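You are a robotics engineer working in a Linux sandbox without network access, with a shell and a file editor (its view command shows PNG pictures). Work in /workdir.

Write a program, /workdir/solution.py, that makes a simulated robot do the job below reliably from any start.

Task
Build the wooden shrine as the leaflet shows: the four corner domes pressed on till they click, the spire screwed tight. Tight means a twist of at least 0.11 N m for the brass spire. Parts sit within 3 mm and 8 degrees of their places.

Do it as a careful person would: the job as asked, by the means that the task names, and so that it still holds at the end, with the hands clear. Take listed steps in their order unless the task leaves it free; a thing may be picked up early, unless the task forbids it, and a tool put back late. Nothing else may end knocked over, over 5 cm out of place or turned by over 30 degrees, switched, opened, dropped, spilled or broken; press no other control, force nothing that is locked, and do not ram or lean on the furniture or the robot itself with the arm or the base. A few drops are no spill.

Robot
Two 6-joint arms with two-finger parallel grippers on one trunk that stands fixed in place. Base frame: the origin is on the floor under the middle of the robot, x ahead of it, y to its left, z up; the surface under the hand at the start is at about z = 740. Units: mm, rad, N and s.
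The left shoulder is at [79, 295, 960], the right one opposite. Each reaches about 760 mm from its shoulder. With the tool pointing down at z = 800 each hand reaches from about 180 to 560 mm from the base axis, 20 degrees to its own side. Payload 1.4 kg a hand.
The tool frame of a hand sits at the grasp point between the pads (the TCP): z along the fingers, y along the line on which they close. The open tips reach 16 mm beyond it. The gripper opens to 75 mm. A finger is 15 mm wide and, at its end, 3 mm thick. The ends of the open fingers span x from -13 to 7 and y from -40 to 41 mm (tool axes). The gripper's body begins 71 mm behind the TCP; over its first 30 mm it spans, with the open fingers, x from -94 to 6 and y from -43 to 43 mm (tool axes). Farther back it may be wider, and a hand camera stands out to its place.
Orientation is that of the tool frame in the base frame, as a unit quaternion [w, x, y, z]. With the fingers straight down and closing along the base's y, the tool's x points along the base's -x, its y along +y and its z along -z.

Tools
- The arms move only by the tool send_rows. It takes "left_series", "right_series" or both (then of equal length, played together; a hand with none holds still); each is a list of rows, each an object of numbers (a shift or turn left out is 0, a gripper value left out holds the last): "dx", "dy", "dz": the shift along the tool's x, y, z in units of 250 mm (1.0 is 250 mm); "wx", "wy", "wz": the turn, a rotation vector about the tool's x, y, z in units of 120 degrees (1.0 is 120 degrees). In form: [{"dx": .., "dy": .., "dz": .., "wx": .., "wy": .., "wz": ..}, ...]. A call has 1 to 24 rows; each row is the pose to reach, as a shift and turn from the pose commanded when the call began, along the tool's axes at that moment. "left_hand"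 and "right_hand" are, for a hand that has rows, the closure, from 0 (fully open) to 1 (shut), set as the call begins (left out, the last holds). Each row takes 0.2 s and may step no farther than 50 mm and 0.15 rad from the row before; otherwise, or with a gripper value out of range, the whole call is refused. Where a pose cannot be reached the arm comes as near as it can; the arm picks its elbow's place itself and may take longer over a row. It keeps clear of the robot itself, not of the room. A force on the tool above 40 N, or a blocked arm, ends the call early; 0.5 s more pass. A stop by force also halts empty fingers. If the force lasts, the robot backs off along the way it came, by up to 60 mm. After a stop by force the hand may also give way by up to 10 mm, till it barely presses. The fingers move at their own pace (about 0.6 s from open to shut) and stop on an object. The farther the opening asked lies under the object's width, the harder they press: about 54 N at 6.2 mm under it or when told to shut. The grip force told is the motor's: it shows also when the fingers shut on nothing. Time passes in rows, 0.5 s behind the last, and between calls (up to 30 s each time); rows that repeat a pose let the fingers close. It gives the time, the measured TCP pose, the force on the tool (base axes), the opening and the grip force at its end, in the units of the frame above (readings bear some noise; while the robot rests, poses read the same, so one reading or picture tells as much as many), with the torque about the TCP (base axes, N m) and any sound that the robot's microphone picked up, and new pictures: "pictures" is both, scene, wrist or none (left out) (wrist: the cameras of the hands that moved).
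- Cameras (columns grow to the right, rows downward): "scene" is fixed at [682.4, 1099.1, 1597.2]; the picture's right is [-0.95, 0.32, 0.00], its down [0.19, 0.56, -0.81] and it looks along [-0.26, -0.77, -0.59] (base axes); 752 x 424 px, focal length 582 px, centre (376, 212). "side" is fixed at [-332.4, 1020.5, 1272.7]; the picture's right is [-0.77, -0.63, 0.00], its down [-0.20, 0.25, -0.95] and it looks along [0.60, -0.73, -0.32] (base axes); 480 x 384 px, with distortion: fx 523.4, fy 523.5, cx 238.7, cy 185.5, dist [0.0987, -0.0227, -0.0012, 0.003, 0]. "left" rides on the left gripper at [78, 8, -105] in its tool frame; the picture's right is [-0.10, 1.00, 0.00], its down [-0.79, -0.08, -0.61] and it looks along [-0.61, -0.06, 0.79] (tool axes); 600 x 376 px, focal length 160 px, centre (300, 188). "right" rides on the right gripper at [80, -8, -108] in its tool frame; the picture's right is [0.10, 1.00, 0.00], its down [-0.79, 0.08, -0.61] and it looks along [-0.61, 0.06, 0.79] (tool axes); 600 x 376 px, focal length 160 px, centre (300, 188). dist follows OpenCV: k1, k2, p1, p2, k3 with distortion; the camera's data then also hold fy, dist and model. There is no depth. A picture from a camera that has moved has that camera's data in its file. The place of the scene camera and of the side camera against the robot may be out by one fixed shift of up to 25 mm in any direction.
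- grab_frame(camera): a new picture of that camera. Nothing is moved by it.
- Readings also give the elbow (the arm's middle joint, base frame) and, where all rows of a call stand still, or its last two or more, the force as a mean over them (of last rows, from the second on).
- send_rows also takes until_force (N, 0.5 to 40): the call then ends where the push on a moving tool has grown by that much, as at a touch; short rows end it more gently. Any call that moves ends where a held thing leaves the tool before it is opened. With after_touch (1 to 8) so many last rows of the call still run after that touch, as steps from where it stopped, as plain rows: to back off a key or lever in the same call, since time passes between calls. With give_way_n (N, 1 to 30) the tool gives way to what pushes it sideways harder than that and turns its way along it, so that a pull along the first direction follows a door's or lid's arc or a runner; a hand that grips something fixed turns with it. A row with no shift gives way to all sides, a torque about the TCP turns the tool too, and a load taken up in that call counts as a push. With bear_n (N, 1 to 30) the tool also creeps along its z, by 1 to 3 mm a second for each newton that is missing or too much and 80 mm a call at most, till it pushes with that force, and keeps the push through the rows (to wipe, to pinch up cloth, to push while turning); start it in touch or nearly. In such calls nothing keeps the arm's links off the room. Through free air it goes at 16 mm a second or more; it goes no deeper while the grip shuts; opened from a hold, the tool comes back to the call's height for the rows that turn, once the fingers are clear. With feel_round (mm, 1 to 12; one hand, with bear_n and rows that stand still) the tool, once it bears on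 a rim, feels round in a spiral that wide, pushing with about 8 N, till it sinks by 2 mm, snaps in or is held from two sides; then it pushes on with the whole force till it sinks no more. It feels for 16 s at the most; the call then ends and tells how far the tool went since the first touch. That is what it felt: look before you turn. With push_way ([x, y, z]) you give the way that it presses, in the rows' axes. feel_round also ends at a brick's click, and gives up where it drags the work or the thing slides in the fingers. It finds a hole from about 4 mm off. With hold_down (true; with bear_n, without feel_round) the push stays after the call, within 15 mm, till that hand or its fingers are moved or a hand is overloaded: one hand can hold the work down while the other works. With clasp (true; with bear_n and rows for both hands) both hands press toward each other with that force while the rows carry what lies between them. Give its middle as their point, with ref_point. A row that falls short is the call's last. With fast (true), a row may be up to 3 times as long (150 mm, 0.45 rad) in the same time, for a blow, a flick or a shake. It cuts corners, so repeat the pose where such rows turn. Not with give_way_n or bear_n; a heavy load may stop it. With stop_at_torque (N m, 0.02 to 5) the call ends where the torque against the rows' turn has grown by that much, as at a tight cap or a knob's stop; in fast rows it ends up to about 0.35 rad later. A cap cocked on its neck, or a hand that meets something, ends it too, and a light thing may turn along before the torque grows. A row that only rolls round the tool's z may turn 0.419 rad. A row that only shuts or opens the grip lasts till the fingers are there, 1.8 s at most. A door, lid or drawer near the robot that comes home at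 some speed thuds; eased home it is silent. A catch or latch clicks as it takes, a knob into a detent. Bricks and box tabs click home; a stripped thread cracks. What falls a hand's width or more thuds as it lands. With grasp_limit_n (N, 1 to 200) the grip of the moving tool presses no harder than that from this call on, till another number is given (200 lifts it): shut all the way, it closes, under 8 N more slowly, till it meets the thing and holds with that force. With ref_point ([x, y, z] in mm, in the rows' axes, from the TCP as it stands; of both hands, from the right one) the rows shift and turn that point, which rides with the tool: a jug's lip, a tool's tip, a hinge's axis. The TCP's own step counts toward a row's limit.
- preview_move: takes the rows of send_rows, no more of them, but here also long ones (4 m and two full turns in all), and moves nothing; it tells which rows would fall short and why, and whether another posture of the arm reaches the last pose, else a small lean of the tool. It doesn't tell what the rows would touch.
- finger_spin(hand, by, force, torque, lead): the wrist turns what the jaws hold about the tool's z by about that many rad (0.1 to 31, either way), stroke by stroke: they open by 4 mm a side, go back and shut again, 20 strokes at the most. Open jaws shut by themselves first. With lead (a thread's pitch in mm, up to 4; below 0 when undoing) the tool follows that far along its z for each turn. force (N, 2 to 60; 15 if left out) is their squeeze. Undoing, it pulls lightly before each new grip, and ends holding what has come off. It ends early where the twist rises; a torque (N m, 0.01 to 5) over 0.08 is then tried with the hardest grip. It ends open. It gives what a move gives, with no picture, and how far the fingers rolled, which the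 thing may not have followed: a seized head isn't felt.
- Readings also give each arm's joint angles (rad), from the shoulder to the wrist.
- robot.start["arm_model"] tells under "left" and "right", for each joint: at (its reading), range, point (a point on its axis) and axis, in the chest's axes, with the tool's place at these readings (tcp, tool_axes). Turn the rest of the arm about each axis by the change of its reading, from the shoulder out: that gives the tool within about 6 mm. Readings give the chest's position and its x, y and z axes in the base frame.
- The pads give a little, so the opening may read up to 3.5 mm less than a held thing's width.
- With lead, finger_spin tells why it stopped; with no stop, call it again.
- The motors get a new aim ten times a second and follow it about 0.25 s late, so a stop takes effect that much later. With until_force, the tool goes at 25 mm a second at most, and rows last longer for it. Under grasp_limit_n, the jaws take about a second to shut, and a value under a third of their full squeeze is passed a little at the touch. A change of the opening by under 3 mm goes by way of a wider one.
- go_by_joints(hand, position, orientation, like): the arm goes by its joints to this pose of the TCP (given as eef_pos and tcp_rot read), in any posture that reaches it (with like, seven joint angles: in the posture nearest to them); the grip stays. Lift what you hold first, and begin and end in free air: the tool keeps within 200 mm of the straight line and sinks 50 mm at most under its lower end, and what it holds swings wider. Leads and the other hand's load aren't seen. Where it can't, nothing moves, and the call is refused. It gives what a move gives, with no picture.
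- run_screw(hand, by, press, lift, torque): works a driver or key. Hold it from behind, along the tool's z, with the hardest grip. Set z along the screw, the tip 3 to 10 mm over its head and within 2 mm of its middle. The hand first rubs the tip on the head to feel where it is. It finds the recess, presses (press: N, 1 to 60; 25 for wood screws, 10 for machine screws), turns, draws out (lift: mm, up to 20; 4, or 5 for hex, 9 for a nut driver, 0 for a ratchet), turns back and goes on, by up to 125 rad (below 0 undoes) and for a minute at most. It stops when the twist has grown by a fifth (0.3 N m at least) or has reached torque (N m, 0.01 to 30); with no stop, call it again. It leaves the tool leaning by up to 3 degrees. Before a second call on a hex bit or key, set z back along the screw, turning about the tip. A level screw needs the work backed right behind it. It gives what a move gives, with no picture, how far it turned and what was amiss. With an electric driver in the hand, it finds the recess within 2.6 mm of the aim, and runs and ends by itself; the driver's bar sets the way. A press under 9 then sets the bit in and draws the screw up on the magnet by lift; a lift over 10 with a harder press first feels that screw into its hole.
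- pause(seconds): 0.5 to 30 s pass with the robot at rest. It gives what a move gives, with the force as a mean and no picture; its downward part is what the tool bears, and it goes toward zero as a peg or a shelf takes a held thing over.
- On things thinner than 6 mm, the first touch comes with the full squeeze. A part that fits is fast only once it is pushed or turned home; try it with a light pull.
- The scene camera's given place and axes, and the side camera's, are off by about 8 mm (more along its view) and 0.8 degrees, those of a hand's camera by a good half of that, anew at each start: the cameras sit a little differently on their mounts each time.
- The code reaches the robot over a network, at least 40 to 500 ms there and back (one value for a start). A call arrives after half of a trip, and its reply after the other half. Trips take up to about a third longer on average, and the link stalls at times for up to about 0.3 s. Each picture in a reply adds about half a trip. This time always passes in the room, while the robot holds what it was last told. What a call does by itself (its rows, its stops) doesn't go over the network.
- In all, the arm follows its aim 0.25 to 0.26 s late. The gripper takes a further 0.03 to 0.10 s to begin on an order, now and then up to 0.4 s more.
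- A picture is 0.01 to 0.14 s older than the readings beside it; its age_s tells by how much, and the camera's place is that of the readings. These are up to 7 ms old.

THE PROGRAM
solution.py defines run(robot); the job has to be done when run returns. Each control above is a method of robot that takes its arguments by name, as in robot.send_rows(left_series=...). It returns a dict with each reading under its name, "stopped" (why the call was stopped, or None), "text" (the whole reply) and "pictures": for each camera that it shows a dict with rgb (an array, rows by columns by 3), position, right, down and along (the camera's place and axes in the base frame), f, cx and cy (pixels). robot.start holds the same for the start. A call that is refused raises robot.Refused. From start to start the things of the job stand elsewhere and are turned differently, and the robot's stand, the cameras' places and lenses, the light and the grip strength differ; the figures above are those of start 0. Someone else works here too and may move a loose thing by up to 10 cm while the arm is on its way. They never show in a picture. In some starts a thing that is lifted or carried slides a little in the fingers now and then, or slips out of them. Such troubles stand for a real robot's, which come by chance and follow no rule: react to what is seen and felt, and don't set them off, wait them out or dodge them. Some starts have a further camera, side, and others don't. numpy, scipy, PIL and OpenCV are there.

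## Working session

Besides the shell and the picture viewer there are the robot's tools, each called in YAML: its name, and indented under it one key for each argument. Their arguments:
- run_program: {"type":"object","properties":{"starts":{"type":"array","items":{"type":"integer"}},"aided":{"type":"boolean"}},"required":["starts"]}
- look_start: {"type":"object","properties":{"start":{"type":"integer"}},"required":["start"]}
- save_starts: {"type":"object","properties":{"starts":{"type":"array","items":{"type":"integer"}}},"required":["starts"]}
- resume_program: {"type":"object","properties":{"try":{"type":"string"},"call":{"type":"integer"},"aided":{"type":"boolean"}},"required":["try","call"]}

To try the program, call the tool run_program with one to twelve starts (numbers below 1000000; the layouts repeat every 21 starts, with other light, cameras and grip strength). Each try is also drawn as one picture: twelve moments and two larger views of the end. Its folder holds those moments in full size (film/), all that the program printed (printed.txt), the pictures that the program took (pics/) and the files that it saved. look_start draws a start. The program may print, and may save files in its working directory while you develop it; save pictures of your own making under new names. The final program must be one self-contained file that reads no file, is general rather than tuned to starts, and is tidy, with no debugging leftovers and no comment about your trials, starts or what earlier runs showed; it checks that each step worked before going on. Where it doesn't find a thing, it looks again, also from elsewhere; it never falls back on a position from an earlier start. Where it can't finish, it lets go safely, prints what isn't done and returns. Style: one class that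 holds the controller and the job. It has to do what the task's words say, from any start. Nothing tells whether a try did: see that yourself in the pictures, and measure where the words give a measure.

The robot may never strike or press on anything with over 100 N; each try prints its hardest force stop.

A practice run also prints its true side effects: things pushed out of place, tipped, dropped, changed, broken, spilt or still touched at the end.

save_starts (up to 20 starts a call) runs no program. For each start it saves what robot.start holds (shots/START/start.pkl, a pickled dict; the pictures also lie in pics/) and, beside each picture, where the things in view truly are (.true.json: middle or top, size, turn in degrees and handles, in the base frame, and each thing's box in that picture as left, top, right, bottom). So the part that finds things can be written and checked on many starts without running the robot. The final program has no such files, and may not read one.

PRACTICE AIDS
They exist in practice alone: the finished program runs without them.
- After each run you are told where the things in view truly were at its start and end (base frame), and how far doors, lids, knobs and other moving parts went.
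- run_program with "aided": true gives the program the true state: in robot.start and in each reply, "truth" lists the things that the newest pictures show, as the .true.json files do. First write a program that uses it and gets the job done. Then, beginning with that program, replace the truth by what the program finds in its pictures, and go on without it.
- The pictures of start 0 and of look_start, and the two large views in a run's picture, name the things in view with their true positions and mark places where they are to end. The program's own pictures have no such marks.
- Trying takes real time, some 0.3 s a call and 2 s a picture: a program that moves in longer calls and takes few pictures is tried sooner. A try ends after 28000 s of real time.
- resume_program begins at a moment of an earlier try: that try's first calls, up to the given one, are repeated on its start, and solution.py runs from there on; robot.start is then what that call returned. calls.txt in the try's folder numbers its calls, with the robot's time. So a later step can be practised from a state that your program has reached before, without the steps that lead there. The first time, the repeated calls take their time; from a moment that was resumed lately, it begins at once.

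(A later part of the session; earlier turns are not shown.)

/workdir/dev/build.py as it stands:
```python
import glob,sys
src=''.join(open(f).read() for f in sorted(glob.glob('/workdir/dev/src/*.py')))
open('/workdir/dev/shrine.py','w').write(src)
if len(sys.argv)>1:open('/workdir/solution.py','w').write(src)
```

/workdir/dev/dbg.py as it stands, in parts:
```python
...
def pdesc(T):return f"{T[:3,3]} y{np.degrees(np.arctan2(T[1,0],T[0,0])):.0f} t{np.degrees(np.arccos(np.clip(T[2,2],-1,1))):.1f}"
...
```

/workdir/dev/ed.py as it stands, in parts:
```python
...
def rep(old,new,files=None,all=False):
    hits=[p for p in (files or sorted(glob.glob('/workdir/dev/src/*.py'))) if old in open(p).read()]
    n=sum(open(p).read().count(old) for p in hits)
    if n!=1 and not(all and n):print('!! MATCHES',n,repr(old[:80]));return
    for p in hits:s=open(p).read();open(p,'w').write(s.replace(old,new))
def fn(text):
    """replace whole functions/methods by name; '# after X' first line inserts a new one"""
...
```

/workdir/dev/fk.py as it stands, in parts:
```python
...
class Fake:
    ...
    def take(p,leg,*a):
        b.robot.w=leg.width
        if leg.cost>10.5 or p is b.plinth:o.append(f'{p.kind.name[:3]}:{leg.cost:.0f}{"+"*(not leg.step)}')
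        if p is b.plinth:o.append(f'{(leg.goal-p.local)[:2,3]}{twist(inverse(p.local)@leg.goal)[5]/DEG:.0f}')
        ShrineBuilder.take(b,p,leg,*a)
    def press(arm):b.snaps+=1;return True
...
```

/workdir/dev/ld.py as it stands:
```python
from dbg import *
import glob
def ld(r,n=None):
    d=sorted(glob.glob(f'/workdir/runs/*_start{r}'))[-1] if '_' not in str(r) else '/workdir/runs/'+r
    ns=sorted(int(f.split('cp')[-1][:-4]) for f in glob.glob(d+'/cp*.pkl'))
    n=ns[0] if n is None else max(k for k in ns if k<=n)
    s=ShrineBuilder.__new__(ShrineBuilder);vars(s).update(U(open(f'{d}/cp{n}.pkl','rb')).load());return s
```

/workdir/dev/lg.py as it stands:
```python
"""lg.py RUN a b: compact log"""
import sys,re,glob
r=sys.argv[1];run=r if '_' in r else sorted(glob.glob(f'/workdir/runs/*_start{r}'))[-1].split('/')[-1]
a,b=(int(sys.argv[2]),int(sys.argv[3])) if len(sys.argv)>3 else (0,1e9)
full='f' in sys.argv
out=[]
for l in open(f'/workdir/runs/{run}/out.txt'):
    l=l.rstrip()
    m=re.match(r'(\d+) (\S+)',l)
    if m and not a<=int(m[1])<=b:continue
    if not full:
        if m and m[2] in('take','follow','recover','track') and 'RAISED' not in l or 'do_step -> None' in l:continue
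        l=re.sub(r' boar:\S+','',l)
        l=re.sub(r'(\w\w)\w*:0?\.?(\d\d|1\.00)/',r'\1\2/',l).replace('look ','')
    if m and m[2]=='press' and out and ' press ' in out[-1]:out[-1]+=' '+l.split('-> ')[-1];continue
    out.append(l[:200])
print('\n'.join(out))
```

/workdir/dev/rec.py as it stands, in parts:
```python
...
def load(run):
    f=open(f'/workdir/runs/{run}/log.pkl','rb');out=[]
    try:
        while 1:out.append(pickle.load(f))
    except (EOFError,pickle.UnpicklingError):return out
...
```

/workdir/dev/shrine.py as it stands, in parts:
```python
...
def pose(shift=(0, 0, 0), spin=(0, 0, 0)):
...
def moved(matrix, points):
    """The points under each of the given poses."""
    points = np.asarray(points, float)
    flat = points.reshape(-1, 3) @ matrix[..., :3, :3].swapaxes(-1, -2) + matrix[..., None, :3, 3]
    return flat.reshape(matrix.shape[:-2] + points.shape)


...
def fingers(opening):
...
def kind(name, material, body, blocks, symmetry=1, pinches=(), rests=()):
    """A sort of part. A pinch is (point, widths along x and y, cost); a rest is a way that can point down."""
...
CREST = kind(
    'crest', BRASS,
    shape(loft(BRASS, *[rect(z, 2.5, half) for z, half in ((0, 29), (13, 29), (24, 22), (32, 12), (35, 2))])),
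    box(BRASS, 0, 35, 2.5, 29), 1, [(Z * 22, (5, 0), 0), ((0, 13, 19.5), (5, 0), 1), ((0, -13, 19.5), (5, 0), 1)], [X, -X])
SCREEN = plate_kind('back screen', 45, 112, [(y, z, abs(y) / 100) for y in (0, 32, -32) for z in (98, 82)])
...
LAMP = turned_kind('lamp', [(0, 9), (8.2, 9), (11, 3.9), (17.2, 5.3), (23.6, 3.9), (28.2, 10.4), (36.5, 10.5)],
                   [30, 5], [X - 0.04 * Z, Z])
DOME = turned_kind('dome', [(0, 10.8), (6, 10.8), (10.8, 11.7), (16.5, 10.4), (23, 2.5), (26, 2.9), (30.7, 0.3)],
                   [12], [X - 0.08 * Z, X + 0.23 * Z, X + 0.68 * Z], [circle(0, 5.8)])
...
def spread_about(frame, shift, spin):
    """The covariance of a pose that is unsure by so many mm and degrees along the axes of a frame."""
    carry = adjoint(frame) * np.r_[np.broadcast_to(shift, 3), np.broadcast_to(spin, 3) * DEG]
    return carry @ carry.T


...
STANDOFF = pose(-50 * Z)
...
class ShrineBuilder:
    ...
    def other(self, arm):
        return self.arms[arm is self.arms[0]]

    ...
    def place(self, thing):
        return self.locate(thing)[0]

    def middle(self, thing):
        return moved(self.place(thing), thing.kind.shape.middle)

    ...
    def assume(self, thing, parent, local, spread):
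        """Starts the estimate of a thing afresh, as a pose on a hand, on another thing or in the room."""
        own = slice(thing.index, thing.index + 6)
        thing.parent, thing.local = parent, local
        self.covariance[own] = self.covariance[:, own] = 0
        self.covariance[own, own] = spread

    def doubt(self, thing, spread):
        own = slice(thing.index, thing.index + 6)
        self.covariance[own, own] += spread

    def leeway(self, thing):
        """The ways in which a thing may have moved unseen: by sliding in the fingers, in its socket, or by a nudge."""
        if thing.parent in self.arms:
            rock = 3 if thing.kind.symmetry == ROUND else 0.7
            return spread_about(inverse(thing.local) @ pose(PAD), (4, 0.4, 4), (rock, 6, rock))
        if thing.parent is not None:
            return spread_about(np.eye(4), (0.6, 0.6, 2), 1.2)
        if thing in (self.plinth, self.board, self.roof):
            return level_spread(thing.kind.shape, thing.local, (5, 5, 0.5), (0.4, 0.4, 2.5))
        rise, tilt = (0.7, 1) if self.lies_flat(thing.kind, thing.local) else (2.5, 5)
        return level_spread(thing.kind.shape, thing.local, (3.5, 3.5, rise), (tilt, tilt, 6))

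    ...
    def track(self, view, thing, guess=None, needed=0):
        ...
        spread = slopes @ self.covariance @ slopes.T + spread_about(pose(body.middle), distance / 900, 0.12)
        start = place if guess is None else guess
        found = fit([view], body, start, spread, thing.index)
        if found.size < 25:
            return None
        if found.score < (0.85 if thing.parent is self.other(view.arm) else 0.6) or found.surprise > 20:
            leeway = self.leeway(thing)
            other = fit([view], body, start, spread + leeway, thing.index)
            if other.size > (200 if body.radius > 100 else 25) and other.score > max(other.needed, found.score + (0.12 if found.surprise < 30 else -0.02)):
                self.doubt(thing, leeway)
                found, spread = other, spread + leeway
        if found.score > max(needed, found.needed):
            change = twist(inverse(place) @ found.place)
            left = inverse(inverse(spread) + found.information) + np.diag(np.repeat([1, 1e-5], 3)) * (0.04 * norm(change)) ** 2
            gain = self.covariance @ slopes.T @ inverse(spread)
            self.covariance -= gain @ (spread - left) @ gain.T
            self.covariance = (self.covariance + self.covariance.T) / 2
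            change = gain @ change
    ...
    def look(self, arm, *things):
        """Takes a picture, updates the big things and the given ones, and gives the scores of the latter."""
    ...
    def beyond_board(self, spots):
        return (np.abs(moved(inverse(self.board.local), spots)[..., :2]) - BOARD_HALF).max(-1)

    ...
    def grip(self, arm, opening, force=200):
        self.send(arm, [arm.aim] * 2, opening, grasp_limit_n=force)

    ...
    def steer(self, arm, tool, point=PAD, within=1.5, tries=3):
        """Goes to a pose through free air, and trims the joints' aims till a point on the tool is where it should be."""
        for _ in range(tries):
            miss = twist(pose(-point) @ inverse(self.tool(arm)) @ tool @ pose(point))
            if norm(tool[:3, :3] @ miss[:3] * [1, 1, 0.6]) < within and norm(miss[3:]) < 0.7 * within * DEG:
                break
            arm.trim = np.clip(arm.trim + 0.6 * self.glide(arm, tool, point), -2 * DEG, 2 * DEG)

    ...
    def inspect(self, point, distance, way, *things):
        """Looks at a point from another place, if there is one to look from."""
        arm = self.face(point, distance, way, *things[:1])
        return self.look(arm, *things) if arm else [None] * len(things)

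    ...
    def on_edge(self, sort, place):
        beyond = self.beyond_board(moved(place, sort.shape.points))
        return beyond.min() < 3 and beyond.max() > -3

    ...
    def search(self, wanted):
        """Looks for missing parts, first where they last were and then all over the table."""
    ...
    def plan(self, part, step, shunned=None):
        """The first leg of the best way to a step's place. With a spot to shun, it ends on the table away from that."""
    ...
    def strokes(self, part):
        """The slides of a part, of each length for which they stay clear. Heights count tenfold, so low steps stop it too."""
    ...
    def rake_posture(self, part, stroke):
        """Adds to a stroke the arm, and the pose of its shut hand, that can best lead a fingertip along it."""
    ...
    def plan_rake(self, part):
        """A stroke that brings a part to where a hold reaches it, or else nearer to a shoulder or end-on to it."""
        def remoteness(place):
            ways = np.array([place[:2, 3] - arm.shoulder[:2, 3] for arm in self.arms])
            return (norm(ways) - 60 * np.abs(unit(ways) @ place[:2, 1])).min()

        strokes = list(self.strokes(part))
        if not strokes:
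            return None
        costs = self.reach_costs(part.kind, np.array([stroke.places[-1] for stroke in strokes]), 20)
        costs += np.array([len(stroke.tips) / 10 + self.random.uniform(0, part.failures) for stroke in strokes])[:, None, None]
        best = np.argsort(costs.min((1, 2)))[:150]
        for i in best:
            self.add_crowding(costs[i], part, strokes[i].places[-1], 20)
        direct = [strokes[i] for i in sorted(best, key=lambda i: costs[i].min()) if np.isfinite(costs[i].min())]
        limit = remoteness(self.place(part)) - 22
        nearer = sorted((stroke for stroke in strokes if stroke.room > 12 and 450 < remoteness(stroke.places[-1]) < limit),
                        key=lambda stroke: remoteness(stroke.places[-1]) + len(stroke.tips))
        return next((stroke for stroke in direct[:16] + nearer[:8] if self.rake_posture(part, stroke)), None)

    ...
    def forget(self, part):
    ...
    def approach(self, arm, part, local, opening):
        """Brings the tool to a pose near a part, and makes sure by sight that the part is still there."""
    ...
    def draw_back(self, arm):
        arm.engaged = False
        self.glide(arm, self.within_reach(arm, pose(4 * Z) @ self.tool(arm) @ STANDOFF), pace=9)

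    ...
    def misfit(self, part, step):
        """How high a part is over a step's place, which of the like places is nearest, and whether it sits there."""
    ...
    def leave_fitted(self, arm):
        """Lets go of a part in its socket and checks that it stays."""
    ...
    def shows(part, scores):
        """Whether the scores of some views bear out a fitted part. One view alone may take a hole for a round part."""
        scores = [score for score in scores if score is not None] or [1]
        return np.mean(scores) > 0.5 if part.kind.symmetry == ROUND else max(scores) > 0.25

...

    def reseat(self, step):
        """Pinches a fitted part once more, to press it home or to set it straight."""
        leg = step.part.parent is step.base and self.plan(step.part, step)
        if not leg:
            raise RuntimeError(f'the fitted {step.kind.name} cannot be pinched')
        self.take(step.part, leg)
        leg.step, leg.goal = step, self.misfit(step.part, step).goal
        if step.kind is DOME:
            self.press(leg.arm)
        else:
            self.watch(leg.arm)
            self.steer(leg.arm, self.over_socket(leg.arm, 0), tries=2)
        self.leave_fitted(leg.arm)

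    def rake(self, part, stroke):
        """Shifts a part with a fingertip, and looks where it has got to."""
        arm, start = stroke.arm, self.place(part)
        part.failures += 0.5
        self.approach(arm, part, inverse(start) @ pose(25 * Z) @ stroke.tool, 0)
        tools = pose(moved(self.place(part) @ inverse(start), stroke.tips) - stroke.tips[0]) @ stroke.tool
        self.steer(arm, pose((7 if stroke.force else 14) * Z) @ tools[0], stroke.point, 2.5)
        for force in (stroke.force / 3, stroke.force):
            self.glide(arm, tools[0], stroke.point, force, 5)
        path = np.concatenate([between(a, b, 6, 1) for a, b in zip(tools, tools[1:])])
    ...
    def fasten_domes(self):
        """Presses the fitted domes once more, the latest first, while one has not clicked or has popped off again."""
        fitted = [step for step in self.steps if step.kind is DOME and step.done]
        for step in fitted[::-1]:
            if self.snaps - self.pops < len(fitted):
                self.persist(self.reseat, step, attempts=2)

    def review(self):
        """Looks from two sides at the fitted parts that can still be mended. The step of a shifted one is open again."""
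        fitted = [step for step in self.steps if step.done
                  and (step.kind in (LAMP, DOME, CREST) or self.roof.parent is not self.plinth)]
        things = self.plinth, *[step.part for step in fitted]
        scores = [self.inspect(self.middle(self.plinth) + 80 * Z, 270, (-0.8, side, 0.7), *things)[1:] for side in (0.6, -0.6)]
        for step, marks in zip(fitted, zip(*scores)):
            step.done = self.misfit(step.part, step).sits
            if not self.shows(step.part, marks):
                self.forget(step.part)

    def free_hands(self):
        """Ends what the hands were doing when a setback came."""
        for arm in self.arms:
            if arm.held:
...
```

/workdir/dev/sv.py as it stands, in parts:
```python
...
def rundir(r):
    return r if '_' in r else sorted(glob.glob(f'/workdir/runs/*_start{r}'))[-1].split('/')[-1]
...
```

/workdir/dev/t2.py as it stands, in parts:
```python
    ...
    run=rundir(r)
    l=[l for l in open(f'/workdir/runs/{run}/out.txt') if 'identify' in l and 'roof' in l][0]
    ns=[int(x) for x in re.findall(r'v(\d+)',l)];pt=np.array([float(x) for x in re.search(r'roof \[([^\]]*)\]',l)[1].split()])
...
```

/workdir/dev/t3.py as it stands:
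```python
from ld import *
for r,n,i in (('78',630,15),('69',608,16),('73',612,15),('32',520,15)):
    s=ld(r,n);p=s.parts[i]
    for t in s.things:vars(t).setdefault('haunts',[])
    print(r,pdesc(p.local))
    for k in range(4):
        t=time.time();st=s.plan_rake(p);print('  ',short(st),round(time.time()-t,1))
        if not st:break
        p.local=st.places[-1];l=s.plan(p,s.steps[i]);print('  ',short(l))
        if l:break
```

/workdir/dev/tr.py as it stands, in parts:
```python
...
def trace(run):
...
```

```bash
cd /workdir/dev; cat > t4.py <<'E'
from ld import *
for r,n,i in (('78',630,15),('69',608,16),('73',612,15)):
    s=ld(r,n);p=s.parts[i]
    print(pdesc(s.board.local),s.on_edge(p.kind,p.local),s.beyond_board(moved(p.local,p.kind.blocks)).min())
    if r=='78':
        for st in s.strokes(p):
            if st.force and len(st.tips)in(5,7) and st.places[-1][0,3]<760:print(pdesc(st.places[-1]),round(st.room),s.rake_posture(p,st))
E
python3 t4.py
```

```text
[506.3  -9.2 739.7] y-0 t0.1 False 77.84112515878621
[757.7 323.9 740.1] y7 t0.1 30 True
[747.7 341.2 740.1] y7 t0.1 30 True
[749.4 317.5 740.1] y7 t0.1 30 True
[735.2 331.7 740.1] y7 t0.1 30 True
[743.  309.3 740.1] y7 t0.1 30 True
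[725.7 319.3 740.1] y7 t0.1 26 True
[739.  299.6 740.1] y7 t0.1 30 True
[719.7 304.8 740.1] y7 t0.1 20 True
[737.7 289.3 740.1] y7 t0.1 30 True
[717.7 289.3 740.1] y7 t0.1 18 True
[739.  278.9 740.1] y7 t0.1 30 True
[719.7 273.7 740.1] y7 t0.1 20 True
[743.  269.3 740.1] y7 t0.1 30 True
[725.7 259.3 740.1] y7 t0.1 26 True
[749.4 261.  740.1] y7 t0.1 30 True
[735.2 246.8 740.1] y7 t0.1 30 True
[757.7 254.6 740.1] y7 t0.1 30 True
[747.7 237.3 740.1] y7 t0.1 30 True
[ 405.3 -161.   739.5] y-0 t0.3 False 79.56913288171131
[389.7  32.1 739.9] y-1 t0.3 False 65.67025427380014
```

```bash
cd /workdir/dev; cat > e1.py <<'E'
from ed import *
rep("direct[:16] + nearer[:8]","direct[:30] + nearer[:30]")
E
python3 e1.py; python3 build.py; python3 t3.py | head -8; python3 lg.py 83 495 560 | cut -c1-150 | head -40;  python3 tr.py 83 505 512; grep -n "^51[0-2]\|^50[6-9]" ../runs/031_start83/calls.txt | cut -c1-250
```

```text
78 [777.7 289.3 740.1] y7 t0.1
   left [764.3 294.  768.6] y-80 t120.0 F3 [777.7 289.2 758.1] [714.  225.6 758.1] [714.  225.6 740.1] y7 t0.1 0.9
   None
   left [660.4 195.5 763.7] y70 t125.0 F0 [673.5 198.2 752.1] [755.2 203.7 752.1] [734.4 243.5 740.1] y76 t0.1 0.7
   None
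   left [724.7 248.3 770.6] y80 t130.0 F3 [734.4 243.5 758.1] [717.1 253.5 758.1] [717.  253.5 740.1] y76 t0.1 0.9
   <left w57 c17.3 last=False [421.8 152.2 749. ] y125 t0.0 lean40>
69 [685.4 167.7 740.2] y122 t0.1
495 stir dome True 0.4,0.0,14.8 -0.0,-0.1,3.8 0.3,-0.3,1.1
496 heard: snap
500 l pl00/0.0/0.0 ro69/0.3/0.1 do69/0.7/0.9
501 r pl65/0.5/0.1 ro73/0.3/0.1 do82/0.2/0.1
501 above 0.1 True
501 == step 13 dome cpu 145 clock 815.30
501 plan dome11 -> <left w23 c6.7 last=True [-47.  58.  12.] y-60 t0.0 lean20>
504 l pl54/1.4/0.2 ro81/0.3/0.0 do68/0.2/0.6
506 l pl64/0.9/0.1 ro96/0.1/0.0 do70/0.3/0.8
510 l pl74/0.8/0.1 ro89/0.0/0.0 do74/0.8/2.5
511 heard: thud
511 RAISED stopped in row 7 (left hand): the held thing left the tool; the commanded pose is now the measured one.
512 heard: thud, thud
512 RAISED the dome is not in the fingers.
516 l ro79/0.3/0.0
518 l pl61/0.7/0.1 ro75/0.2/0.0
520 l pl70/1.4/0.2 ro74/0.4/0.0
523 r pl64/1.0/0.1 ro83/0.4/0.1
525 r ro59/0.6/0.1
527 r
529 r pl92/1.0/0.1 ro74/0.1/0.0
531 r pl75/0.9/0.2 ro88/0.5/0.1
533 r pl79/1.5/0.1 ro90/0.2/0.1
535 r pl73/1.4/0.2 ro66/0.1/0.0
538 l pl69/1.6/0.1 ro67/0.1/0.1
540 l pl62/1.3/0.2 ro00/0.0/0.0
542 l ro00/0.0/0.0
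544 l pl00/0.0/0.0 ro00/0.0/0.0
546 l ro73/0.5/0.0
548 l pl65/0.6/0.0 ro70/0.2/0.0
550 l pl66/1.1/0.2 ro74/0.4/0.0
553 r pl72/0.7/0.1 ro86/0.3/0.0
555 r ro54/0.3/0.0
557 r
560 r pl89/0.4/0.0 ro90/0.2/0.0
505 4 [289.3 296.6 777.3] [-0.1 -0.1 -3.1] lag [ 0.1  1.  -0.1 -0.6 -0.2 -0. ] F [ 0.5 -0.2  1.4] 
507 1 [292.5 296.6 769.7] [ 3.3  0.6 -1.8] lag [ 0.3  0.9 -0.5 -0.6 -0.3 -0.3] F [-3.  -0.4  0.6] 
508 2 [293.  296.7 769.9] [ 2.8  0.5 -2. ] lag [ 0.4  0.9 -0.4 -0.7 -0.4 -0.3] F [-2.1 -0.8  0.5] 
509 2 [292.4 296.  793.6] [4.4 0.9 1. ] lag [ 0.3  0.4 -0.7 -0.1 -0.1 -0.2] F [-0.3 -0.5 -3. ] 
511 13 [385.6 219.8 903.2] [0. 0. 0.] lag [0. 0. 0. 0. 0. 0.] F [ 1.5 -0.4 -0.1] 
512 2 [385.4 219.9 903. ] [ 0.2 -0.1  0.2] lag [-0.  -0.1  0.  -0.1  0.1  0.1] F [-0.7  0.2 -1.1] 
506:506 825.1 s grab_frame
507:507 826.2 s send_rows
508:508 827.5 s send_rows
509:509 828.7 s send_rows
510:510 828.9 s grab_frame
511:511 831.2 s send_rows
512:512 832.3 s send_rows
```

```bash
cd /workdir/dev; cat sl.py | head -20; for f in ../runs/0*/out.txt; do awk -v f=$f '/ take /{n++;p=$3$4} /left the tool/{print f,$1,"take#"n,p}' $f; done | sed 's/..\/runs\///;s/\/out.txt//'; for f in ../runs/0[23]*/out.txt; do grep -c " take " $f; done | awk '{s+=$1;n++}END{print n,s}'
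```

```text
"""sl.py NNN [starts]: errors of the estimate of held parts against the truth, in the plinth's frame; in-hand jumps"""
from sv import *
NAMES={0:'seat',1:'screen',2:'railing',3:'railing',4:'lamp',5:'lamp',6:'pillar',7:'pillar',8:'pillar',9:'pillar',10:'roof',15:'large',16:'middle',17:'small tow',19:'crest'}
for run in sorted(glob.glob(f'/workdir/runs/{sys.argv[1]}_*')):
    run=run.split('/')[-1]
    if len(sys.argv)>2 and run.split('start')[1] not in sys.argv[2:]:continue
    V=load_views(run);L=load(run);pl=None;o=[];prev=None
    for n,d in V.items():
        T=L[d['i']][1]['truth'];pl=next((t for t in T if 'plinth' in t['name']),pl)
        if not d['held'] or d['held'][1]<138:prev=None;continue
        if d['held'][0]!=d['arm']:continue
        k=(d['held'][1]-138)//6
        body,M=d['bodies'][138+6*k];rel=inverse(d['bodies'][120][1])@M;e=moved(rel,body.middle);h=inverse(d['tool'])@M
        if prev is not None:
            ch=twist(pose(-PAD)@h@inverse(prev)@pose(PAD))
            if norm(ch[:3])>2.5 or norm(ch[3:])>5*DEG:o.append(f'{n}{STEPS[k][0].name[:4]}<{norm(ch[:3]):.0f}mm {norm(ch[3:])/DEG:.0f}d>')
        P=pose(np.array(pl['centre'])-17*Z,Z*(pl['yaw']+90)*DEG)
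        ts=[(moved(inverse(P),t['centre']),t) for t in T if NAMES.get(k,'--') in t['name']]
        if ts and prev is not None:
            t=min(ts,key=lambda t:norm(t[0]-e));dt=t[1]['tilt']-np.arccos(rel[2,2]*.99999)/DEG
023_start8 434 take#13 dome13->
026_start35 565 take#17 dome14->
026_start35 627 take#18 dome12->
026_start36 274 take#8 lamp4->
027_start26 146 take#3 seat0->
028_start32 357 take#11 pillar8->
028_start58 436 take#12 dome14->
031_start64 96 take#1 seat0->
031_start65 641 take#20 middletier16
031_start81 105 take#1 seat0->
031_start83 511 take#15 dome11->
70 1043
```

```bash
cd /workdir/dev; cat > t4.py <<'E'
from tr import *
import re
for run,n in [('023_start8',434),('026_start35',565),('026_start35',627),('026_start36',274),('027_start26',146),('028_start32',357),('028_start58',436),('031_start64',96),('031_start65',641),('031_start81',105),('031_start83',511)]:
    T=[t for t in trace(run) if n-4<=t[0]<=n];e=T[-1];p=[t for t in T[:-1] if t[1]==e[1]][-1]
    nxt=[l for l in open(f'/workdir/runs/{run}/out.txt') if ' register ' in l and int(l.split()[0])>n][:1]
    print(run,p[5][:3,3],e[5][:3,3]-p[5][:3,3],re.search(r'row \d+',e[3]['stopped'])[0],len(e[2][e[1]+'_series']),'dt %.1f'%(e[3]['clock']-p[3]['clock']),'open',p[3][e[1]+'_opening'],e[3][e[1]+'_opening'],nxt[0].split(' ',2)[2][:50] if nxt else '')
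E
python3 t4.py
```

```text
Traceback (most recent call last):
  File "/workdir/dev/t4.py", line 6, in <module>
    print(run,p[5][:3,3],e[5][:3,3]-p[5][:3,3],re.search(r'row \d+',e[3]['stopped'])[0],len(e[2][e[1]+'_series']),'dt %.1f'%(e[3]['clock']-p[3]['clock']),'open',p[3][e[1]+'_opening'],e[3][e[1]+'_opening'],nxt[0].split(' ',2)[2][:50] if nxt else '')
                                               ~~~~~~~~~^^^^^^^^^^^^^^^^^^^^^^^^^^^^
TypeError: expected string or bytes-like object, got 'NoneType'
```

```bash
cd /workdir/dev; sed -i "s/T=\[t for t in trace(run) if n-4<=t\[0\]<=n\];/n=max(t[0] for t in trace(run) if t[0]<=n and t[3]['stopped']);T=[t for t in trace(run) if n-5<=t[0]<=n];/" t4.py; python3 t4.py
```

```text
023_start8 [534.  -93.6 942.7] [-0.2  1.1 -3.6] row 1 7 dt 0.8 open 7.9 0.0 dome13 [ 619.4 -239.6  752.7] y-124 t102.8 -> None
026_start35 [376.2 -48.1 799.5] [ 65.7  34.9 194.6] row 9 13 dt 2.7 open 21.9 0.0 dome14 [348.4   8.2 749.6] y7 t0.5 -> None

026_start35 [358.1 -35.5 784.5] [  4.3  -4.2 135.7] row 7 21 dt 2.7 open 21.8 0.0 dome12 [368.7 -46.7 766.1] y-128 t124.6 -> None

026_start36 [ 294.8 -162.9  782.6] [  79.8 -134.4   28.2] row 12 12 dt 3.8 open 19.6 0.0 
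027_start26 [321.8 -83.1 797.6] [2.9 1.8 5. ] row 2 7 dt 1.2 open 40.2 0.0 seat0 [308.7 -76.  745.5] y158 t13.8 -> None

028_start32 [ 570.5 -377.5  903.1] [ 27.1 135.5  28.3] row 7 10 dt 2.9 open 20.6 0.0 pillar8 [ 582.9 -357.6  775.1] y-13 t90.4 -> None

028_start58 [537.2 166.6 786.6] [  0.6 -45.5 176.2] row 9 11 dt 3.4 open 21.7 0.0 dome14 [626.7 217.7 757.1] y45 t123.9 -> None

031_start64 [ 252.3 -348.4  771.3] [ 3.1  0.  24.7] row 3 3 dt 2.3 open 38.9 0.0 seat0 [ 262.  -343.2  740.3] y173 t0.4 -> None

031_start65 [309.7 206.4 795.3] [ 67.6 -73.2 123.2] row 7 14 dt 2.3 open 44.8 0.0 middle tier16 [319.9 230.5 745.8] y157 t9.9 -> Non
031_start81 [ 316.9 -222.7  804.6] [45.  23.5 41.1] row 8 20 dt 2.9 open 39.0 0.0 seat0 [ 305.3 -220.2  749.4] y68 t0.6 -> None

031_start83 [292.4 296.  793.6] [ 93.2 -76.2 109.6] row 7 13 dt 2.5 open 21.7 0.0 
```

```bash
cd /workdir/dev; cat st.py; python3 st.py 031 | cut -c1-250; python3 lg.py 71 940 1230 | grep -v "stir\|above" | cut -c1-150 | head -70
```

```text
"""st.py NNN [name]: changes of the true tilt of the screen"""
from sv import *
name=sys.argv[2] if len(sys.argv)>2 else 'screen'
for d in sorted(glob.glob(f'/workdir/runs/{sys.argv[1]}_*')):
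    run=d.split('/')[-1];L=load(run);prev=0;o=[]
    marks=[(int(l.split()[0]),''.join(l.split()[2:4])) for l in open(d+'/out.txt') if ' == ' in l]
    for i,(a,r) in enumerate(L):
        for t in r.get('truth') or []:
            if name in t['name'] and abs(t['tilt']-prev)>1.5:
                prev=t['tilt'];m=[m for n,m in marks if n<=i]
                o.append(f"{i}({m[-1].replace('step','') if m else ''}):{prev}")
    print(run[9:],*o[-9:])
64 162(1):6 163(1):2 167(1):0
65 163(1):9 175(1):4 229(3):6 296(6):9 415(1):5 419(1):9 436(1):4 526(12):6 599(15):9
66 171(1):7 172(1):1
68 174(1):5 186(1):1
69 140(1):9 141(1):1
71 125(1):8 126(1):0 142(1):2 275(6):0 302(7):3 376(1):1 390(1):3 392(1):0 394(1):4
73
75 163(1):9 164(1):1 174(1):3 175(1):0
78 197(1):5 198(1):1 211(1):3 212(1):0
81 219(1):8 220(1):1 233(1):5 249(1):0
82 156(1):3 157(1):0
83 147(1):3 148(1):0 152(1):2 315(7):5 402(1):3 404(1):1
942 l pl70/10.1/0.3 ro54/0.0/0.0 cr73/0.8/0.8
943 r pl69/11.7/2.3 ro79/7.3/1.9 cr76/0.2/0.3
946 l pl74/11.2/0.6 ro36/0.0/0.0 cr67/0.6/0.5
947 r pl74/13.0/2.6 ro63/5.0/0.9 cr78/0.1/0.1
951 l pl71/11.6/0.3 ro37/0.0/0.0 cr77/0.2/0.3
952 r pl75/13.3/2.1 ro55/2.6/0.3 cr77/0.4/0.1
954 l pl64/12.2/0.3 ro37/0.0/0.0 cr70/0.5/0.3
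955 r pl78/13.9/2.0 ro56/2.8/0.7 cr68/0.1/0.1
969 r pl86/0.5/0.7 ro54/0.9/0.2 cr66/0.3/0.3
970 l pl43/1.6/0.3 ro65/5.8/6.1 cr72/1.0/0.1
971 r pl86/0.2/0.4 ro67/7.9/3.9 cr66/0.2/0.0
973 l pl64/10.3/0.3 ro28/0.0/0.0 cr71/1.0/0.6
974 r pl20/0.0/0.0 ro89/10.1/2.7 cr75/0.1/0.1
976 l pl69/2.2/0.5 ro65/5.1/1.2 cr71/1.0/0.7
977 r pl18/0.0/0.0 ro91/1.9/0.4 cr79/0.3/0.1
981 l pl57/0.3/0.1 ro62/0.7/0.1 cr55/0.7/0.1
982 r pl22/0.0/0.0 ro85/0.2/0.1 cr79/0.1/0.1
986 l pl56/0.2/0.1 ro63/0.3/0.0 cr50/0.6/1.2
987 r pl21/0.0/0.0 ro86/1.3/0.1 cr84/0.1/2.2
987 == review cpu 175 clock 1351.90
990 r pl31/0.0/0.0 ro74/0.6/0.2 la71/0.4/0.1 la49/3.3/2.2 do71/0.5/0.0 do00/0.0/0.0 do75/0.4/0.1 do83/0.5/0.0 cr58/0.3/0.1
992 r pl32/0.0/0.0 ro78/1.1/0.3 la39/0.0/0.0 la00/0.0/0.0 do00/0.0/0.0 do71/0.6/0.1 do58/0.2/0.0 do78/0.4/0.1 cr74/0.5/0.1
992 == step 5 lamp cpu 176 clock 1363.20
995 l pl26/0.0/0.0 ro73/0.6/0.0
998 r pl27/0.0/0.0 ro91/0.3/0.0
998 plan lamp4 -> <left w21 c13.8 last=True [-66. -58.  27.] y75 t0.0 lean60>
1001 l pl34/0.0/0.0 ro28/0.0/0.0 la57/4.9/3.3
1004 l pl14/0.0/0.0 ro48/0.4/0.0 la64/0.5/1.8
1010 l pl32/0.0/0.0 ro24/0.0/0.0 la73/1.2/4.8
1013 r pl13/0.0/0.0 ro68/0.4/0.2 la64/0.6/2.2
1014 l pl33/0.0/0.0 ro25/0.0/0.0 la76/0.4/0.4
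1017 r pl15/0.0/0.0 ro66/0.2/0.1 la72/3.6/5.0
1018 l pl13/0.0/0.0 ro30/0.0/0.0 la46/0.4/0.4
1022 r pl15/0.0/0.0 ro68/0.2/0.1 la76/3.2/0.8
1023 l pl68/5.3/1.9 ro28/0.0/0.0 la69/0.5/0.9
1027 r pl24/0.0/0.0 ro68/3.0/1.1 la71/0.9/1.0
1028 l pl64/1.8/0.3 ro33/0.0/0.0 la64/0.4/0.2
1037 l pl55/1.8/1.1 ro02/0.0/0.0 la82/0.8/1.6
1038 r pl21/0.0/0.0 ro70/0.5/0.3 la78/2.6/1.7
1039 l pl57/0.9/0.5 ro05/0.0/0.0 la78/1.1/0.6
1043 r pl21/0.0/0.0 ro65/0.3/0.2 la78/0.6/0.9
1044 l pl62/1.8/0.1 ro08/0.0/0.0 la74/0.6/1.0
1046 r pl22/0.0/0.0 ro67/0.6/0.1 la75/0.7/0.5
1047 l pl64/1.6/0.1 ro08/0.0/0.0 la71/0.6/0.5
1055 l pl64/2.3/0.9 ro26/0.0/0.0 la78/0.6/1.6
1056 r pl18/0.0/0.0 ro68/0.5/0.2 la78/2.2/2.6
1057 l pl61/0.3/0.2 ro23/0.0/0.0 la75/0.5/1.7
1060 r pl21/0.0/0.0 ro68/0.5/0.1 la74/2.6/0.5
1061 l pl59/2.1/0.6 ro09/0.0/0.0 la74/0.4/1.6
1063 r pl22/0.0/0.0 ro67/0.3/0.1 la76/3.5/0.8
1064 l pl58/1.3/0.4 ro09/0.0/0.0 la66/0.9/0.8
1073 l pl63/0.0/0.0 ro33/0.0/0.0 la80/1.3/2.1
1074 r pl23/0.0/0.0 ro75/3.4/0.5 la70/2.0/3.3
1075 l pl57/3.2/0.9 ro19/0.0/0.0 la78/0.5/0.5
1079 r pl24/0.0/0.0 ro70/0.5/0.1 la76/0.2/0.2
1080 l pl57/2.6/1.1 ro33/0.0/0.0 la67/0.5/0.3
1083 r pl20/0.0/0.0 ro68/0.6/0.1 la79/0.1/0.3
1084 l pl60/2.8/0.7 ro23/0.0/0.0 la73/0.5/0.5
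1086 r pl22/0.0/0.0 ro67/0.1/0.1 la77/1.6/0.4
1087 l pl59/1.6/0.3 ro10/0.0/0.0 la64/0.3/0.3
1096 l pl62/0.0/0.0 ro23/0.0/0.0 la74/0.1/0.8
1096 RAISED the lamp does not go in.
1101 r pl39/0.0/0.0 ro64/0.0/0.0 la68/1.6/0.5
1102 l pl59/0.0/0.0 ro25/0.0/0.0 la63/0.4/0.5
1104 r pl37/0.0/0.0 ro65/0.0/0.0 la71/0.4/0.4
1105 l pl60/0.0/0.0 ro45/0.0/0.0 la64/0.2/0.5
1114 l pl61/0.0/0.0 ro24/0.0/0.0 la61/0.6/0.3
1115 r pl36/0.0/0.0 ro65/0.0/0.0 la78/0.4/0.4
1116 l pl61/0.0/0.0 ro39/0.0/0.0 la67/0.7/0.4
1120 r pl37/0.0/0.0 ro65/0.0/0.0 la61/1.7/0.7
```

```bash
cd /workdir/dev; python3 lg.py 71 680 942 | cut -c1-130 | tail -32; cat > t4.py <<'E'
from sv import *
L=load(rundir(sys.argv[1]));prev={}
for i,(a,r) in enumerate(L):
    for t in r.get('truth') or []:
        if any(k in t['name'] for k in sys.argv[3:]):
            v=np.r_[t['centre'],t['yaw'],t['tilt']]
            if np.abs(v-prev.get(t['name'],0)).max()>1.5:
                prev[t['name']]=v
                if i>=int(sys.argv[2]):print(i,t['name'][:20],v)
E
cp t4.py tv.py; python3 tv.py 71 400 plinth roof
```

```text
717 l pl00/0.0/0.0 ro52/0.9/0.1 sp77/1.6/1.3
718 r pl00/0.0/0.0 ro91/0.7/0.1 sp81/0.2/0.2
722 l pl00/0.0/0.0 ro51/0.5/0.1 sp69/0.5/0.4
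723 r pl00/0.0/0.0 ro92/0.3/0.0 sp78/0.1/0.2
725 stir spire True -0.5,-1.1,13.2 -0.9,-0.5,4.9 -0.7,-0.3,0.1
726 l pl00/0.0/0.0 ro00/0.0/0.0 sp73/0.4/0.5
727 r pl78/0.2/0.0 ro93/0.5/0.1 sp81/0.1/0.2
727 above -0.2 True
730 above -0.0 True
731 l pl00/0.0/0.0 ro53/0.2/0.0 sp64/0.7/0.9
732 r pl76/0.8/0.1 ro92/0.5/0.1 sp78/0.3/0.8
732 above -0.3 True
732 plan_strokes -> [right [ 3.5 -6.1 20.2] y-60 t130.0 1.83]
735 r pl97/0.3/0.1 ro57/0.8/0.1 sp65/0.5/0.1
752 r pl00/0.0/0.0 ro59/0.9/0.1 sp78/0.4/0.4
771 r pl00/0.0/0.0 ro58/0.2/0.1 sp76/0.1/0.2
786 r pl00/0.0/0.0 ro59/0.8/0.2 sp76/0.3/0.1
803 r pl00/0.0/0.0 ro60/0.8/0.0 sp78/0.2/0.1
818 r pl00/0.0/0.0 ro60/0.2/0.0 sp77/0.1/0.1
833 r pl00/0.0/0.0 ro59/0.5/0.1 sp75/0.1/0.0
849 r pl00/0.0/0.0 ro60/0.3/0.1 sp76/0.2/0.1
864 r pl00/0.0/0.0 ro60/0.1/0.0 sp77/0.1/0.0
879 r pl00/0.0/0.0 ro58/0.4/0.0 sp77/0.2/0.0
894 r pl00/0.0/0.0 ro60/0.6/0.1 sp76/0.1/0.0
909 r pl00/0.0/0.0 ro60/0.3/0.0 sp74/0.1/0.0
931 screw 19.19 | | 5 12 8 8 10 4 8 8 8 -2 -2 7 9 5 -8 | 22 7 12 4 10 13 8 15 18 11 22 12 20 | -11 | 5 7 8 10 10 12 8 7 9 13 | -18
931 == step 19 crest cpu 168 clock 1292.30
931 plan crest19 -> <right w5 c7.7 last=True [-54.   0.   4.] y-0 t0.0 lean10>
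933 r pl75/0.7/0.1 ro00/0.0/0.0 cr86/0.9/1.0
935 r pl89/2.5/0.3 ro00/0.0/0.0 cr78/0.3/0.5
939 r pl90/1.8/0.2 ro00/0.0/0.0 cr78/0.1/0.4
942 l pl70/10.1/0.3 ro54/0.0/0.0 cr73/0.8/0.8
410 shrine roof [516.  42. 805. -90.   2.]
411 shrine roof [519.  45. 814. -90.   0.]
413 shrine roof [ 492. -162.  969.  -90.    2.]
417 shrine roof [ 495. -162.  963.  -90.    1.]
418 shrine roof [ 498. -160.  967.  -90.    0.]
419 shrine roof [ 494. -161.  963.  -90.    1.]
422 shrine roof [ 496. -161.  964.  -90.    0.]
425 shrine roof [ 497. -161.  956.  -90.    0.]
426 shrine roof [ 495. -161.  945.  -90.    1.]
427 shrine roof [ 497. -160.  940.  -90.    0.]
431 shrine roof [ 495. -160.  940.  -90.    0.]
835 shrine roof [ 497. -160.  940.  -90.    0.]
```

```bash
cd /workdir/dev; python3 sv.py 71 942 943 s=1.2 c=0,0,600,300
```

```text
(no output)
```

View /workdir/v/a.png

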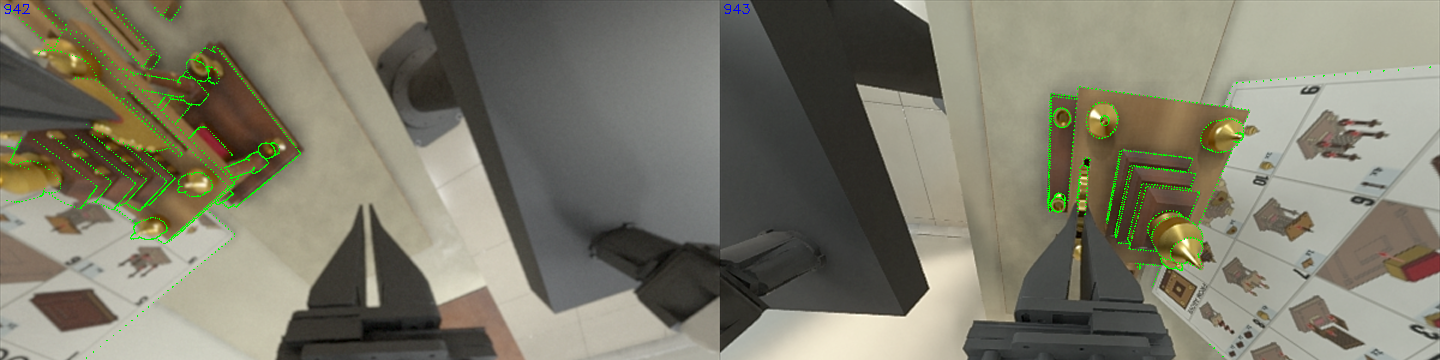

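```bash
cd /workdir/dev; cat > e1.py <<'E'
from ed import *
fn('''
# after refresh
    def backing(self, view, thing, place):
        """How well the parts that stand on a thing show where they would be with the thing at this pose."""
        spread = spread_about(np.eye(4), 0.7, 0.5)
        fits = [fit([view], part.kind.shape, place @ part.local, spread, part.index) for part in self.parts if part.parent is thing]
        return sum(found.score * found.size for found in fits) / (sum(found.size for found in fits) + 30)
''')
rep('''            if other.size > (200 if body.radius > 100 else 25) and other.score > max(other.needed, found.score + (0.12 if found.surprise < 30 else -0.02)):
''','''            if (other.size > (200 if body.radius > 100 else 25)
                    and other.score > max(other.needed, found.score + (0.12 if found.surprise < 30 else -0.02))
                    and self.backing(view, thing, other.place) >= self.backing(view, thing, found.place) - 0.02):
''')
E
python3 e1.py; python3 lg.py 71 360 406 | cut -c1-190; python3 lg.py 65 0 140 | grep "site\|register plinth\|register board\|plan plinth"; python3 tv.py 65 0 plinth
```

```text
361 above 0.0 True
362 l pl59/0.3/0.1 ro62/0.1/0.0 pi71/0.8/0.3
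363 r pl73/0.8/0.2 ro83/0.1/0.0 pi75/0.7/0.5
363 above -0.1 True
363 == review cpu 105 clock 563.50
366 l pl71/1.2/0.1 ro62/0.6/0.1 se85/0.8/0.3 ba76/3.3/2.7 ra71/0.4/0.2 ra53/0.3/0.1 la94/0.3/0.1 la55/0.5/0.2 pi69/0.3/0.1 pi55/0.2/0.2 pi46/0.3/0.2 pi63/0.6/0.2
369 r pl84/2.0/0.1 ro74/0.2/0.0 se91/0.5/0.1 ba86/1.3/0.9 ra64/0.3/0.2 ra84/0.2/0.1 la87/0.3/0.2 la99/0.3/0.1 pi79/0.2/0.2 pi75/0.2/0.0 pi57/0.3/0.2 pi69/0.1/0.1
369 above 0.7 True
369 above -0.5 False
369 above -0.2 True
369 above -0.3 True
369 above 0.3 True
369 above 0.2 True
369 above -0.1 True
369 above -0.2 True
369 above -0.1 True
369 == step 1 back screen cpu 105 clock 575.50
369 above -0.5 False
369 plan back screen1 -> <right w6 c7.0 last=True [63.  0. 24.] y-180 t0.0 lean30>
371 r pl67/0.8/0.1 ro54/0.6/0.1 ba50/2.8/2.5
373 r pl56/0.3/0.1 ro54/0.1/0.0 ba00/0.0/0.0
376 above -0.7 True
380 above -0.3 True
381 l pl69/1.8/2.3 ro69/0.6/0.1 ba40/0.0/0.0
382 r pl69/2.6/1.7 ro55/1.8/0.2 ba52/3.0/2.6
382 above -0.1 False
382 plan back screen1 -> <right w6 c8.5 last=True [63. -0. 24.] y180 t0.0 lean30>
386 r pl61/0.7/0.3 ro59/0.6/0.1 ba21/0.0/0.0
388 r pl53/0.5/0.3 ro59/0.5/0.0 ba34/0.0/0.0
390 above 0.0 True
395 above 0.1 True
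396 l pl72/2.1/2.1 ro78/0.1/0.0 ba32/0.0/0.0
397 r pl67/3.6/1.9 ro54/1.6/0.2 ba65/0.9/0.7
397 above -0.2 True
397 == review cpu 109 clock 613.30
400 l pl65/0.9/0.5 ro65/0.5/0.1 se85/0.5/0.3 ba66/1.7/0.7 ra77/0.4/0.1 ra61/0.2/0.1 la95/0.7/0.2 la51/0.5/0.0 pi73/0.3/0.1 pi51/0.0/0.0 pi44/0.4/0.2 pi66/0.4/0.3
403 r pl76/2.6/0.2 ro75/0.4/0.0 se93/0.4/0.1 ba88/1.1/0.7 ra60/0.1/0.2 ra71/0.0/0.2 la85/0.5/0.1 la99/0.2/0.0 pi83/0.3/0.2 pi77/0.0/0.0 pi59/0.2/0.1 pi68/0.1/0.0
403 above 1.1 True
403 above 1.0 True
403 above -0.3 True
403 above -0.2 True
403 above 0.3 True
403 above 0.1 True
403 above -0.2 True
403 above -0.3 True
403 above -0.2 True
403 == step 10 roof cpu 110 clock 630.00
403 plan roof10 -> <right w12 c6.3 last=True [ 16.  -0. 149.] y0 t0.0 lean40>
405 r pl81/1.0/0.0 ro89/1.0/0.1
32 register board-2 [ 498.5 -113.9  740. ] y-0 t0.0 -> None
32 register plinth-3 [ 377.7 -120.7  746.9] y5 t3.0 -> None
101 choose_site -> [ 378.8 -120.4  744.9] y5 t3.4
101 choose_site -> [ 378.8 -120.4  744.9] y5 t3.4
0 shrine plinth [ 378. -118.  762.  -85.    3.]
```

```bash
cd /workdir/dev; cat > e1.py <<'E'
from ed import *
fn('''
    def reseat(self, step):
        """Presses a fitted dome home once more. Any other part is set straight between loosely closed fingers."""
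        part, goal = step.part, self.misfit(step.part, step).goal
        self.assume(part, step.base, goal, spread_about(np.eye(4), 0.7, 1))
        leg = self.plan(part, step)
        if not leg:
            raise RuntimeError(f'the fitted {step.kind.name} cannot be pinched')
        arm, leg.step, leg.goal = leg.arm, step, goal
        if step.kind is DOME:
            self.take(part, leg)
            self.press(arm)
            return self.leave_fitted(arm)
        arm.leg = leg
        self.approach(arm, part, leg.hold @ STANDOFF, leg.opening)
        for back, opening in ((7, leg.opening), (0, leg.width + 3)):
            self.look(arm, step.base)
            self.steer(arm, self.place(step.base) @ goal @ leg.hold @ pose(-back * Z))
            self.grip(arm, opening)
        self.grip(arm, leg.opening)
        self.draw_back(arm)
        self.assume(part, step.base, goal, spread_about(np.eye(4), 0.7, 1))
''')
rep("return spread_about(np.eye(4), (0.6, 0.6, 2), 1.2)","return spread_about(np.eye(4), (0.6, 0.6, 2), 1.2 + 3 * Y * (thing.kind is SCREEN))")
fn('''
    def review(self):
        """Looks from two sides at the fitted parts that can still be mended. The step of a shifted one is open again."""
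        fitted = [step for step in self.steps if step.done
                  and (step.kind in (LAMP, DOME, CREST) or self.roof.parent is not self.plinth)]
        for step in fitted:
            self.doubt(step.part, self.leeway(step.part) / 4)
        things = self.plinth, *[step.part for step in fitted]
        scores = [self.inspect(self.middle(self.plinth) + 80 * Z, 270, (-0.8, side, 0.7), *things) for side in (0.6, -0.6)]
        for step, marks in zip(fitted, zip(*[view[1:] for view in scores if (view[0] or 0) > 0.4])):
            step.done = self.misfit(step.part, step).sits
            if not self.shows(step.part, marks):
                self.forget(step.part)
''')
rep('''            if self.snaps - self.pops < len(fitted):
''','''            if self.snaps - self.pops < len(fitted) and step.done:
''')
E
python3 e1.py; python3 build.py; cat fk.py | head -70; cat dr.py
```

```text
"""fk.py RUNS: the whole job on an ideal robot without pictures"""
from sv import *
class Fake:
    class Refused(Exception):pass
    def __init__(s,b):
        s.b=b;s.n=0;s.last={'clock':0};s.P={a.name:a.aim for a in b.arms};s.Q={a.name:a.angles for a in b.arms};s.S={a.name:a.shoulder for a in b.arms};s.O={a.name:a.opening for a in b.arms}
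    def send_rows(s,**k):
        s.n+=1;r=dict(stopped=None,text='',clock=s.last['clock'])
        for n in s.P:
            if n+'_series' in k:
                T=[np.eye(4)]+[pose(*(np.array([w[c] for c in ROW_KEYS])*ROW_UNITS).reshape(2,3)) for w in k[n+'_series']]
                for A,B in zip(T,T[1:]):
                    d=twist(inverse(A)@B)
                    if norm(d[:3])>50 or norm(d[3:])>.15:raise s.Refused(str(d))
                for q in joint_angles(inverse(s.S[n])@s.P[n]@np.array(T)):s.Q[n]=np.clip(s.Q[n],q-TRAIL,q+TRAIL)
                s.P[n]=s.P[n]@T[-1];r['clock']+=.6+.2*len(T)
                if n+'_hand' in k:s.O[n]=75*(1-k[n+'_hand']) or s.w
            R=s.S[n]@link_frames(s.Q[n])[-1];r.update({n+'_eef_pos':R[:3,3],n+'_tcp_rot':np.roll(Rotation.from_matrix(R[:3,:3]).as_quat(),1),n+'_opening':s.O[n],n+'_contact_force':[0,0,0],n+'_torque':[0,0,.5*(s.O[n]<30)]})
        s.last=r;return r
def fake(r,cp=None):
    b=rebuild(r,cp,9999);b.out=io.StringIO() if 'v' not in sys.argv else sys.stdout;b.robot=Fake(b);b.o=o=[]
    if rundir(r)=='023_start15':b.register(b.parts[15],pose((783,286,740),Z*6*DEG))
    if rundir(r)=='023_start0':b.register(b.parts[15],pose((365,417,749),Z*-8*DEG))
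    b.look=lambda arm,*t:[.9]*len(t);b.snap=lambda arm:None;b.track=lambda *a:.9;b.robot.w=20
    def search(w):
        for p in w:
            if p.haunts:b.assume(p,*p.haunts[0],np.eye(6));p.haunts=[]
    def take(p,leg,*a):
        b.robot.w=leg.width
        if leg.cost>10.5 or p is b.plinth:o.append(f'{p.kind.name[:3]}:{leg.cost:.0f}{"+"*(not leg.step)}')
        if p is b.plinth:o.append(f'{(leg.goal-p.local)[:2,3]}{twist(inverse(p.local)@leg.goal)[5]/DEG:.0f}')
        ShrineBuilder.take(b,p,leg,*a)
    def press(arm):b.snaps+=1;return True
    def watch(arm):
        ShrineBuilder.watch(b,arm);w=b.other(arm);d=b.camera(w,w.angles)[0][:3,3]-b.place(arm.held)[:3,3]
        if 'w' in sys.argv:o.append(f"{arm.held.kind.name[:2]}{-d@b.camera(w,w.angles)[0][:3,2]:.0f}/{np.arccos(abs(unit(d)@b.tool(arm)[:3,1]))/DEG:.0f}" if len(arm.leg.eyes)>1 else 'NONE')
    b.press=press;b.watch=watch
    def rake(p,s):o.append('RAKE');ShrineBuilder.rake(b,p,s)
    b.take=take;b.search=search;b.rake=rake;shrine.print=lambda m:o[-1:]==[m[9:]] or o.append(m[9:])
    return b
if __name__=='__main__':
  for r in sys.argv[1:]:
    if r in 'vw':continue
    b=fake(r);t=time.time();b.survey=lambda:True;b.o.append(f'R{b.rehearse(b.plinth.local):.0f}');b.build();b.finish()
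    print(r,f"{time.time()-t:.0f}s clock {b.robot.last['clock']:.0f}",*b.o)
"""dr.py STARTS: can randomly dropped parts be planned for?"""
from ld import *
rng=np.random.default_rng(1)
for r in sys.argv[1:]:
    d=sorted(glob.glob(f'/workdir/runs/028_start{r}'))[-1];o=[];seen=set()
    for l in open(d+'/out.txt'):
        w=l.split()
        if w[1:3]==['==','step'] and int(w[3]) in(0,4,7,9,10,11,14,15,17,18) and w[3] not in seen:
            seen.add(w[3]);s=ld(d.split('/')[-1],int(w[0]));st=s.steps[int(w[3])]
            try:p=s.choose(st)
            except Exception:continue
            a,b=s.middle(p),(s.place(st.base)@st.goal)[:3,3];res=''
            for k in range(3):
                for _ in range(200):
                    q=a+unit((b-a)*[1,1,0])*rng.uniform(0,120)+rng.normal(0,50 if p.kind.symmetry==ROUND else 25,3);q[2]=s.floor(q)
                    T=pose(q,Z*rng.uniform(-3.14,3.14))@p.kind.rests[rng.integers(p.kind is PILLAR or p.kind.symmetry==ROUND,len(p.kind.rests))]
                    B=moved(pose(10*Z if s.on_edge(p.kind,T) else 1*Z)@T,p.kind.blocks)
                    if s.on_table(q,10) and not s.on_edge(p.kind,T) and gaps(B[None],s.obstacles(p),2)[0]>0:break
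                p.parent,p.local=None,T
                leg=s.plan(p,st)
                if leg:res+='.'
                else:
                    n=np.isfinite(s.reach_costs(p.kind,T[None],20)).sum();m=np.isfinite(s.hold_costs(p,T,20)).sum()
                    e=np.isfinite(s.hold_costs(p,T,20,*[t for t in s.parts if t.parent is None])).sum();f=np.isfinite(s.hold_costs(p,T,20,*[t for t in s.things if t is not s.board])).sum()
                    res+=f'[{"far" if not n else "noway" if m else "loose" if e else "fixed" if f else "table"} {q[0]:.0f},{q[1]:.0f} t{np.degrees(np.arccos(T[2,2])):.0f}]'
            o.append(p.kind.name[:3]+res)
    print(r,*o,flush=True)
```

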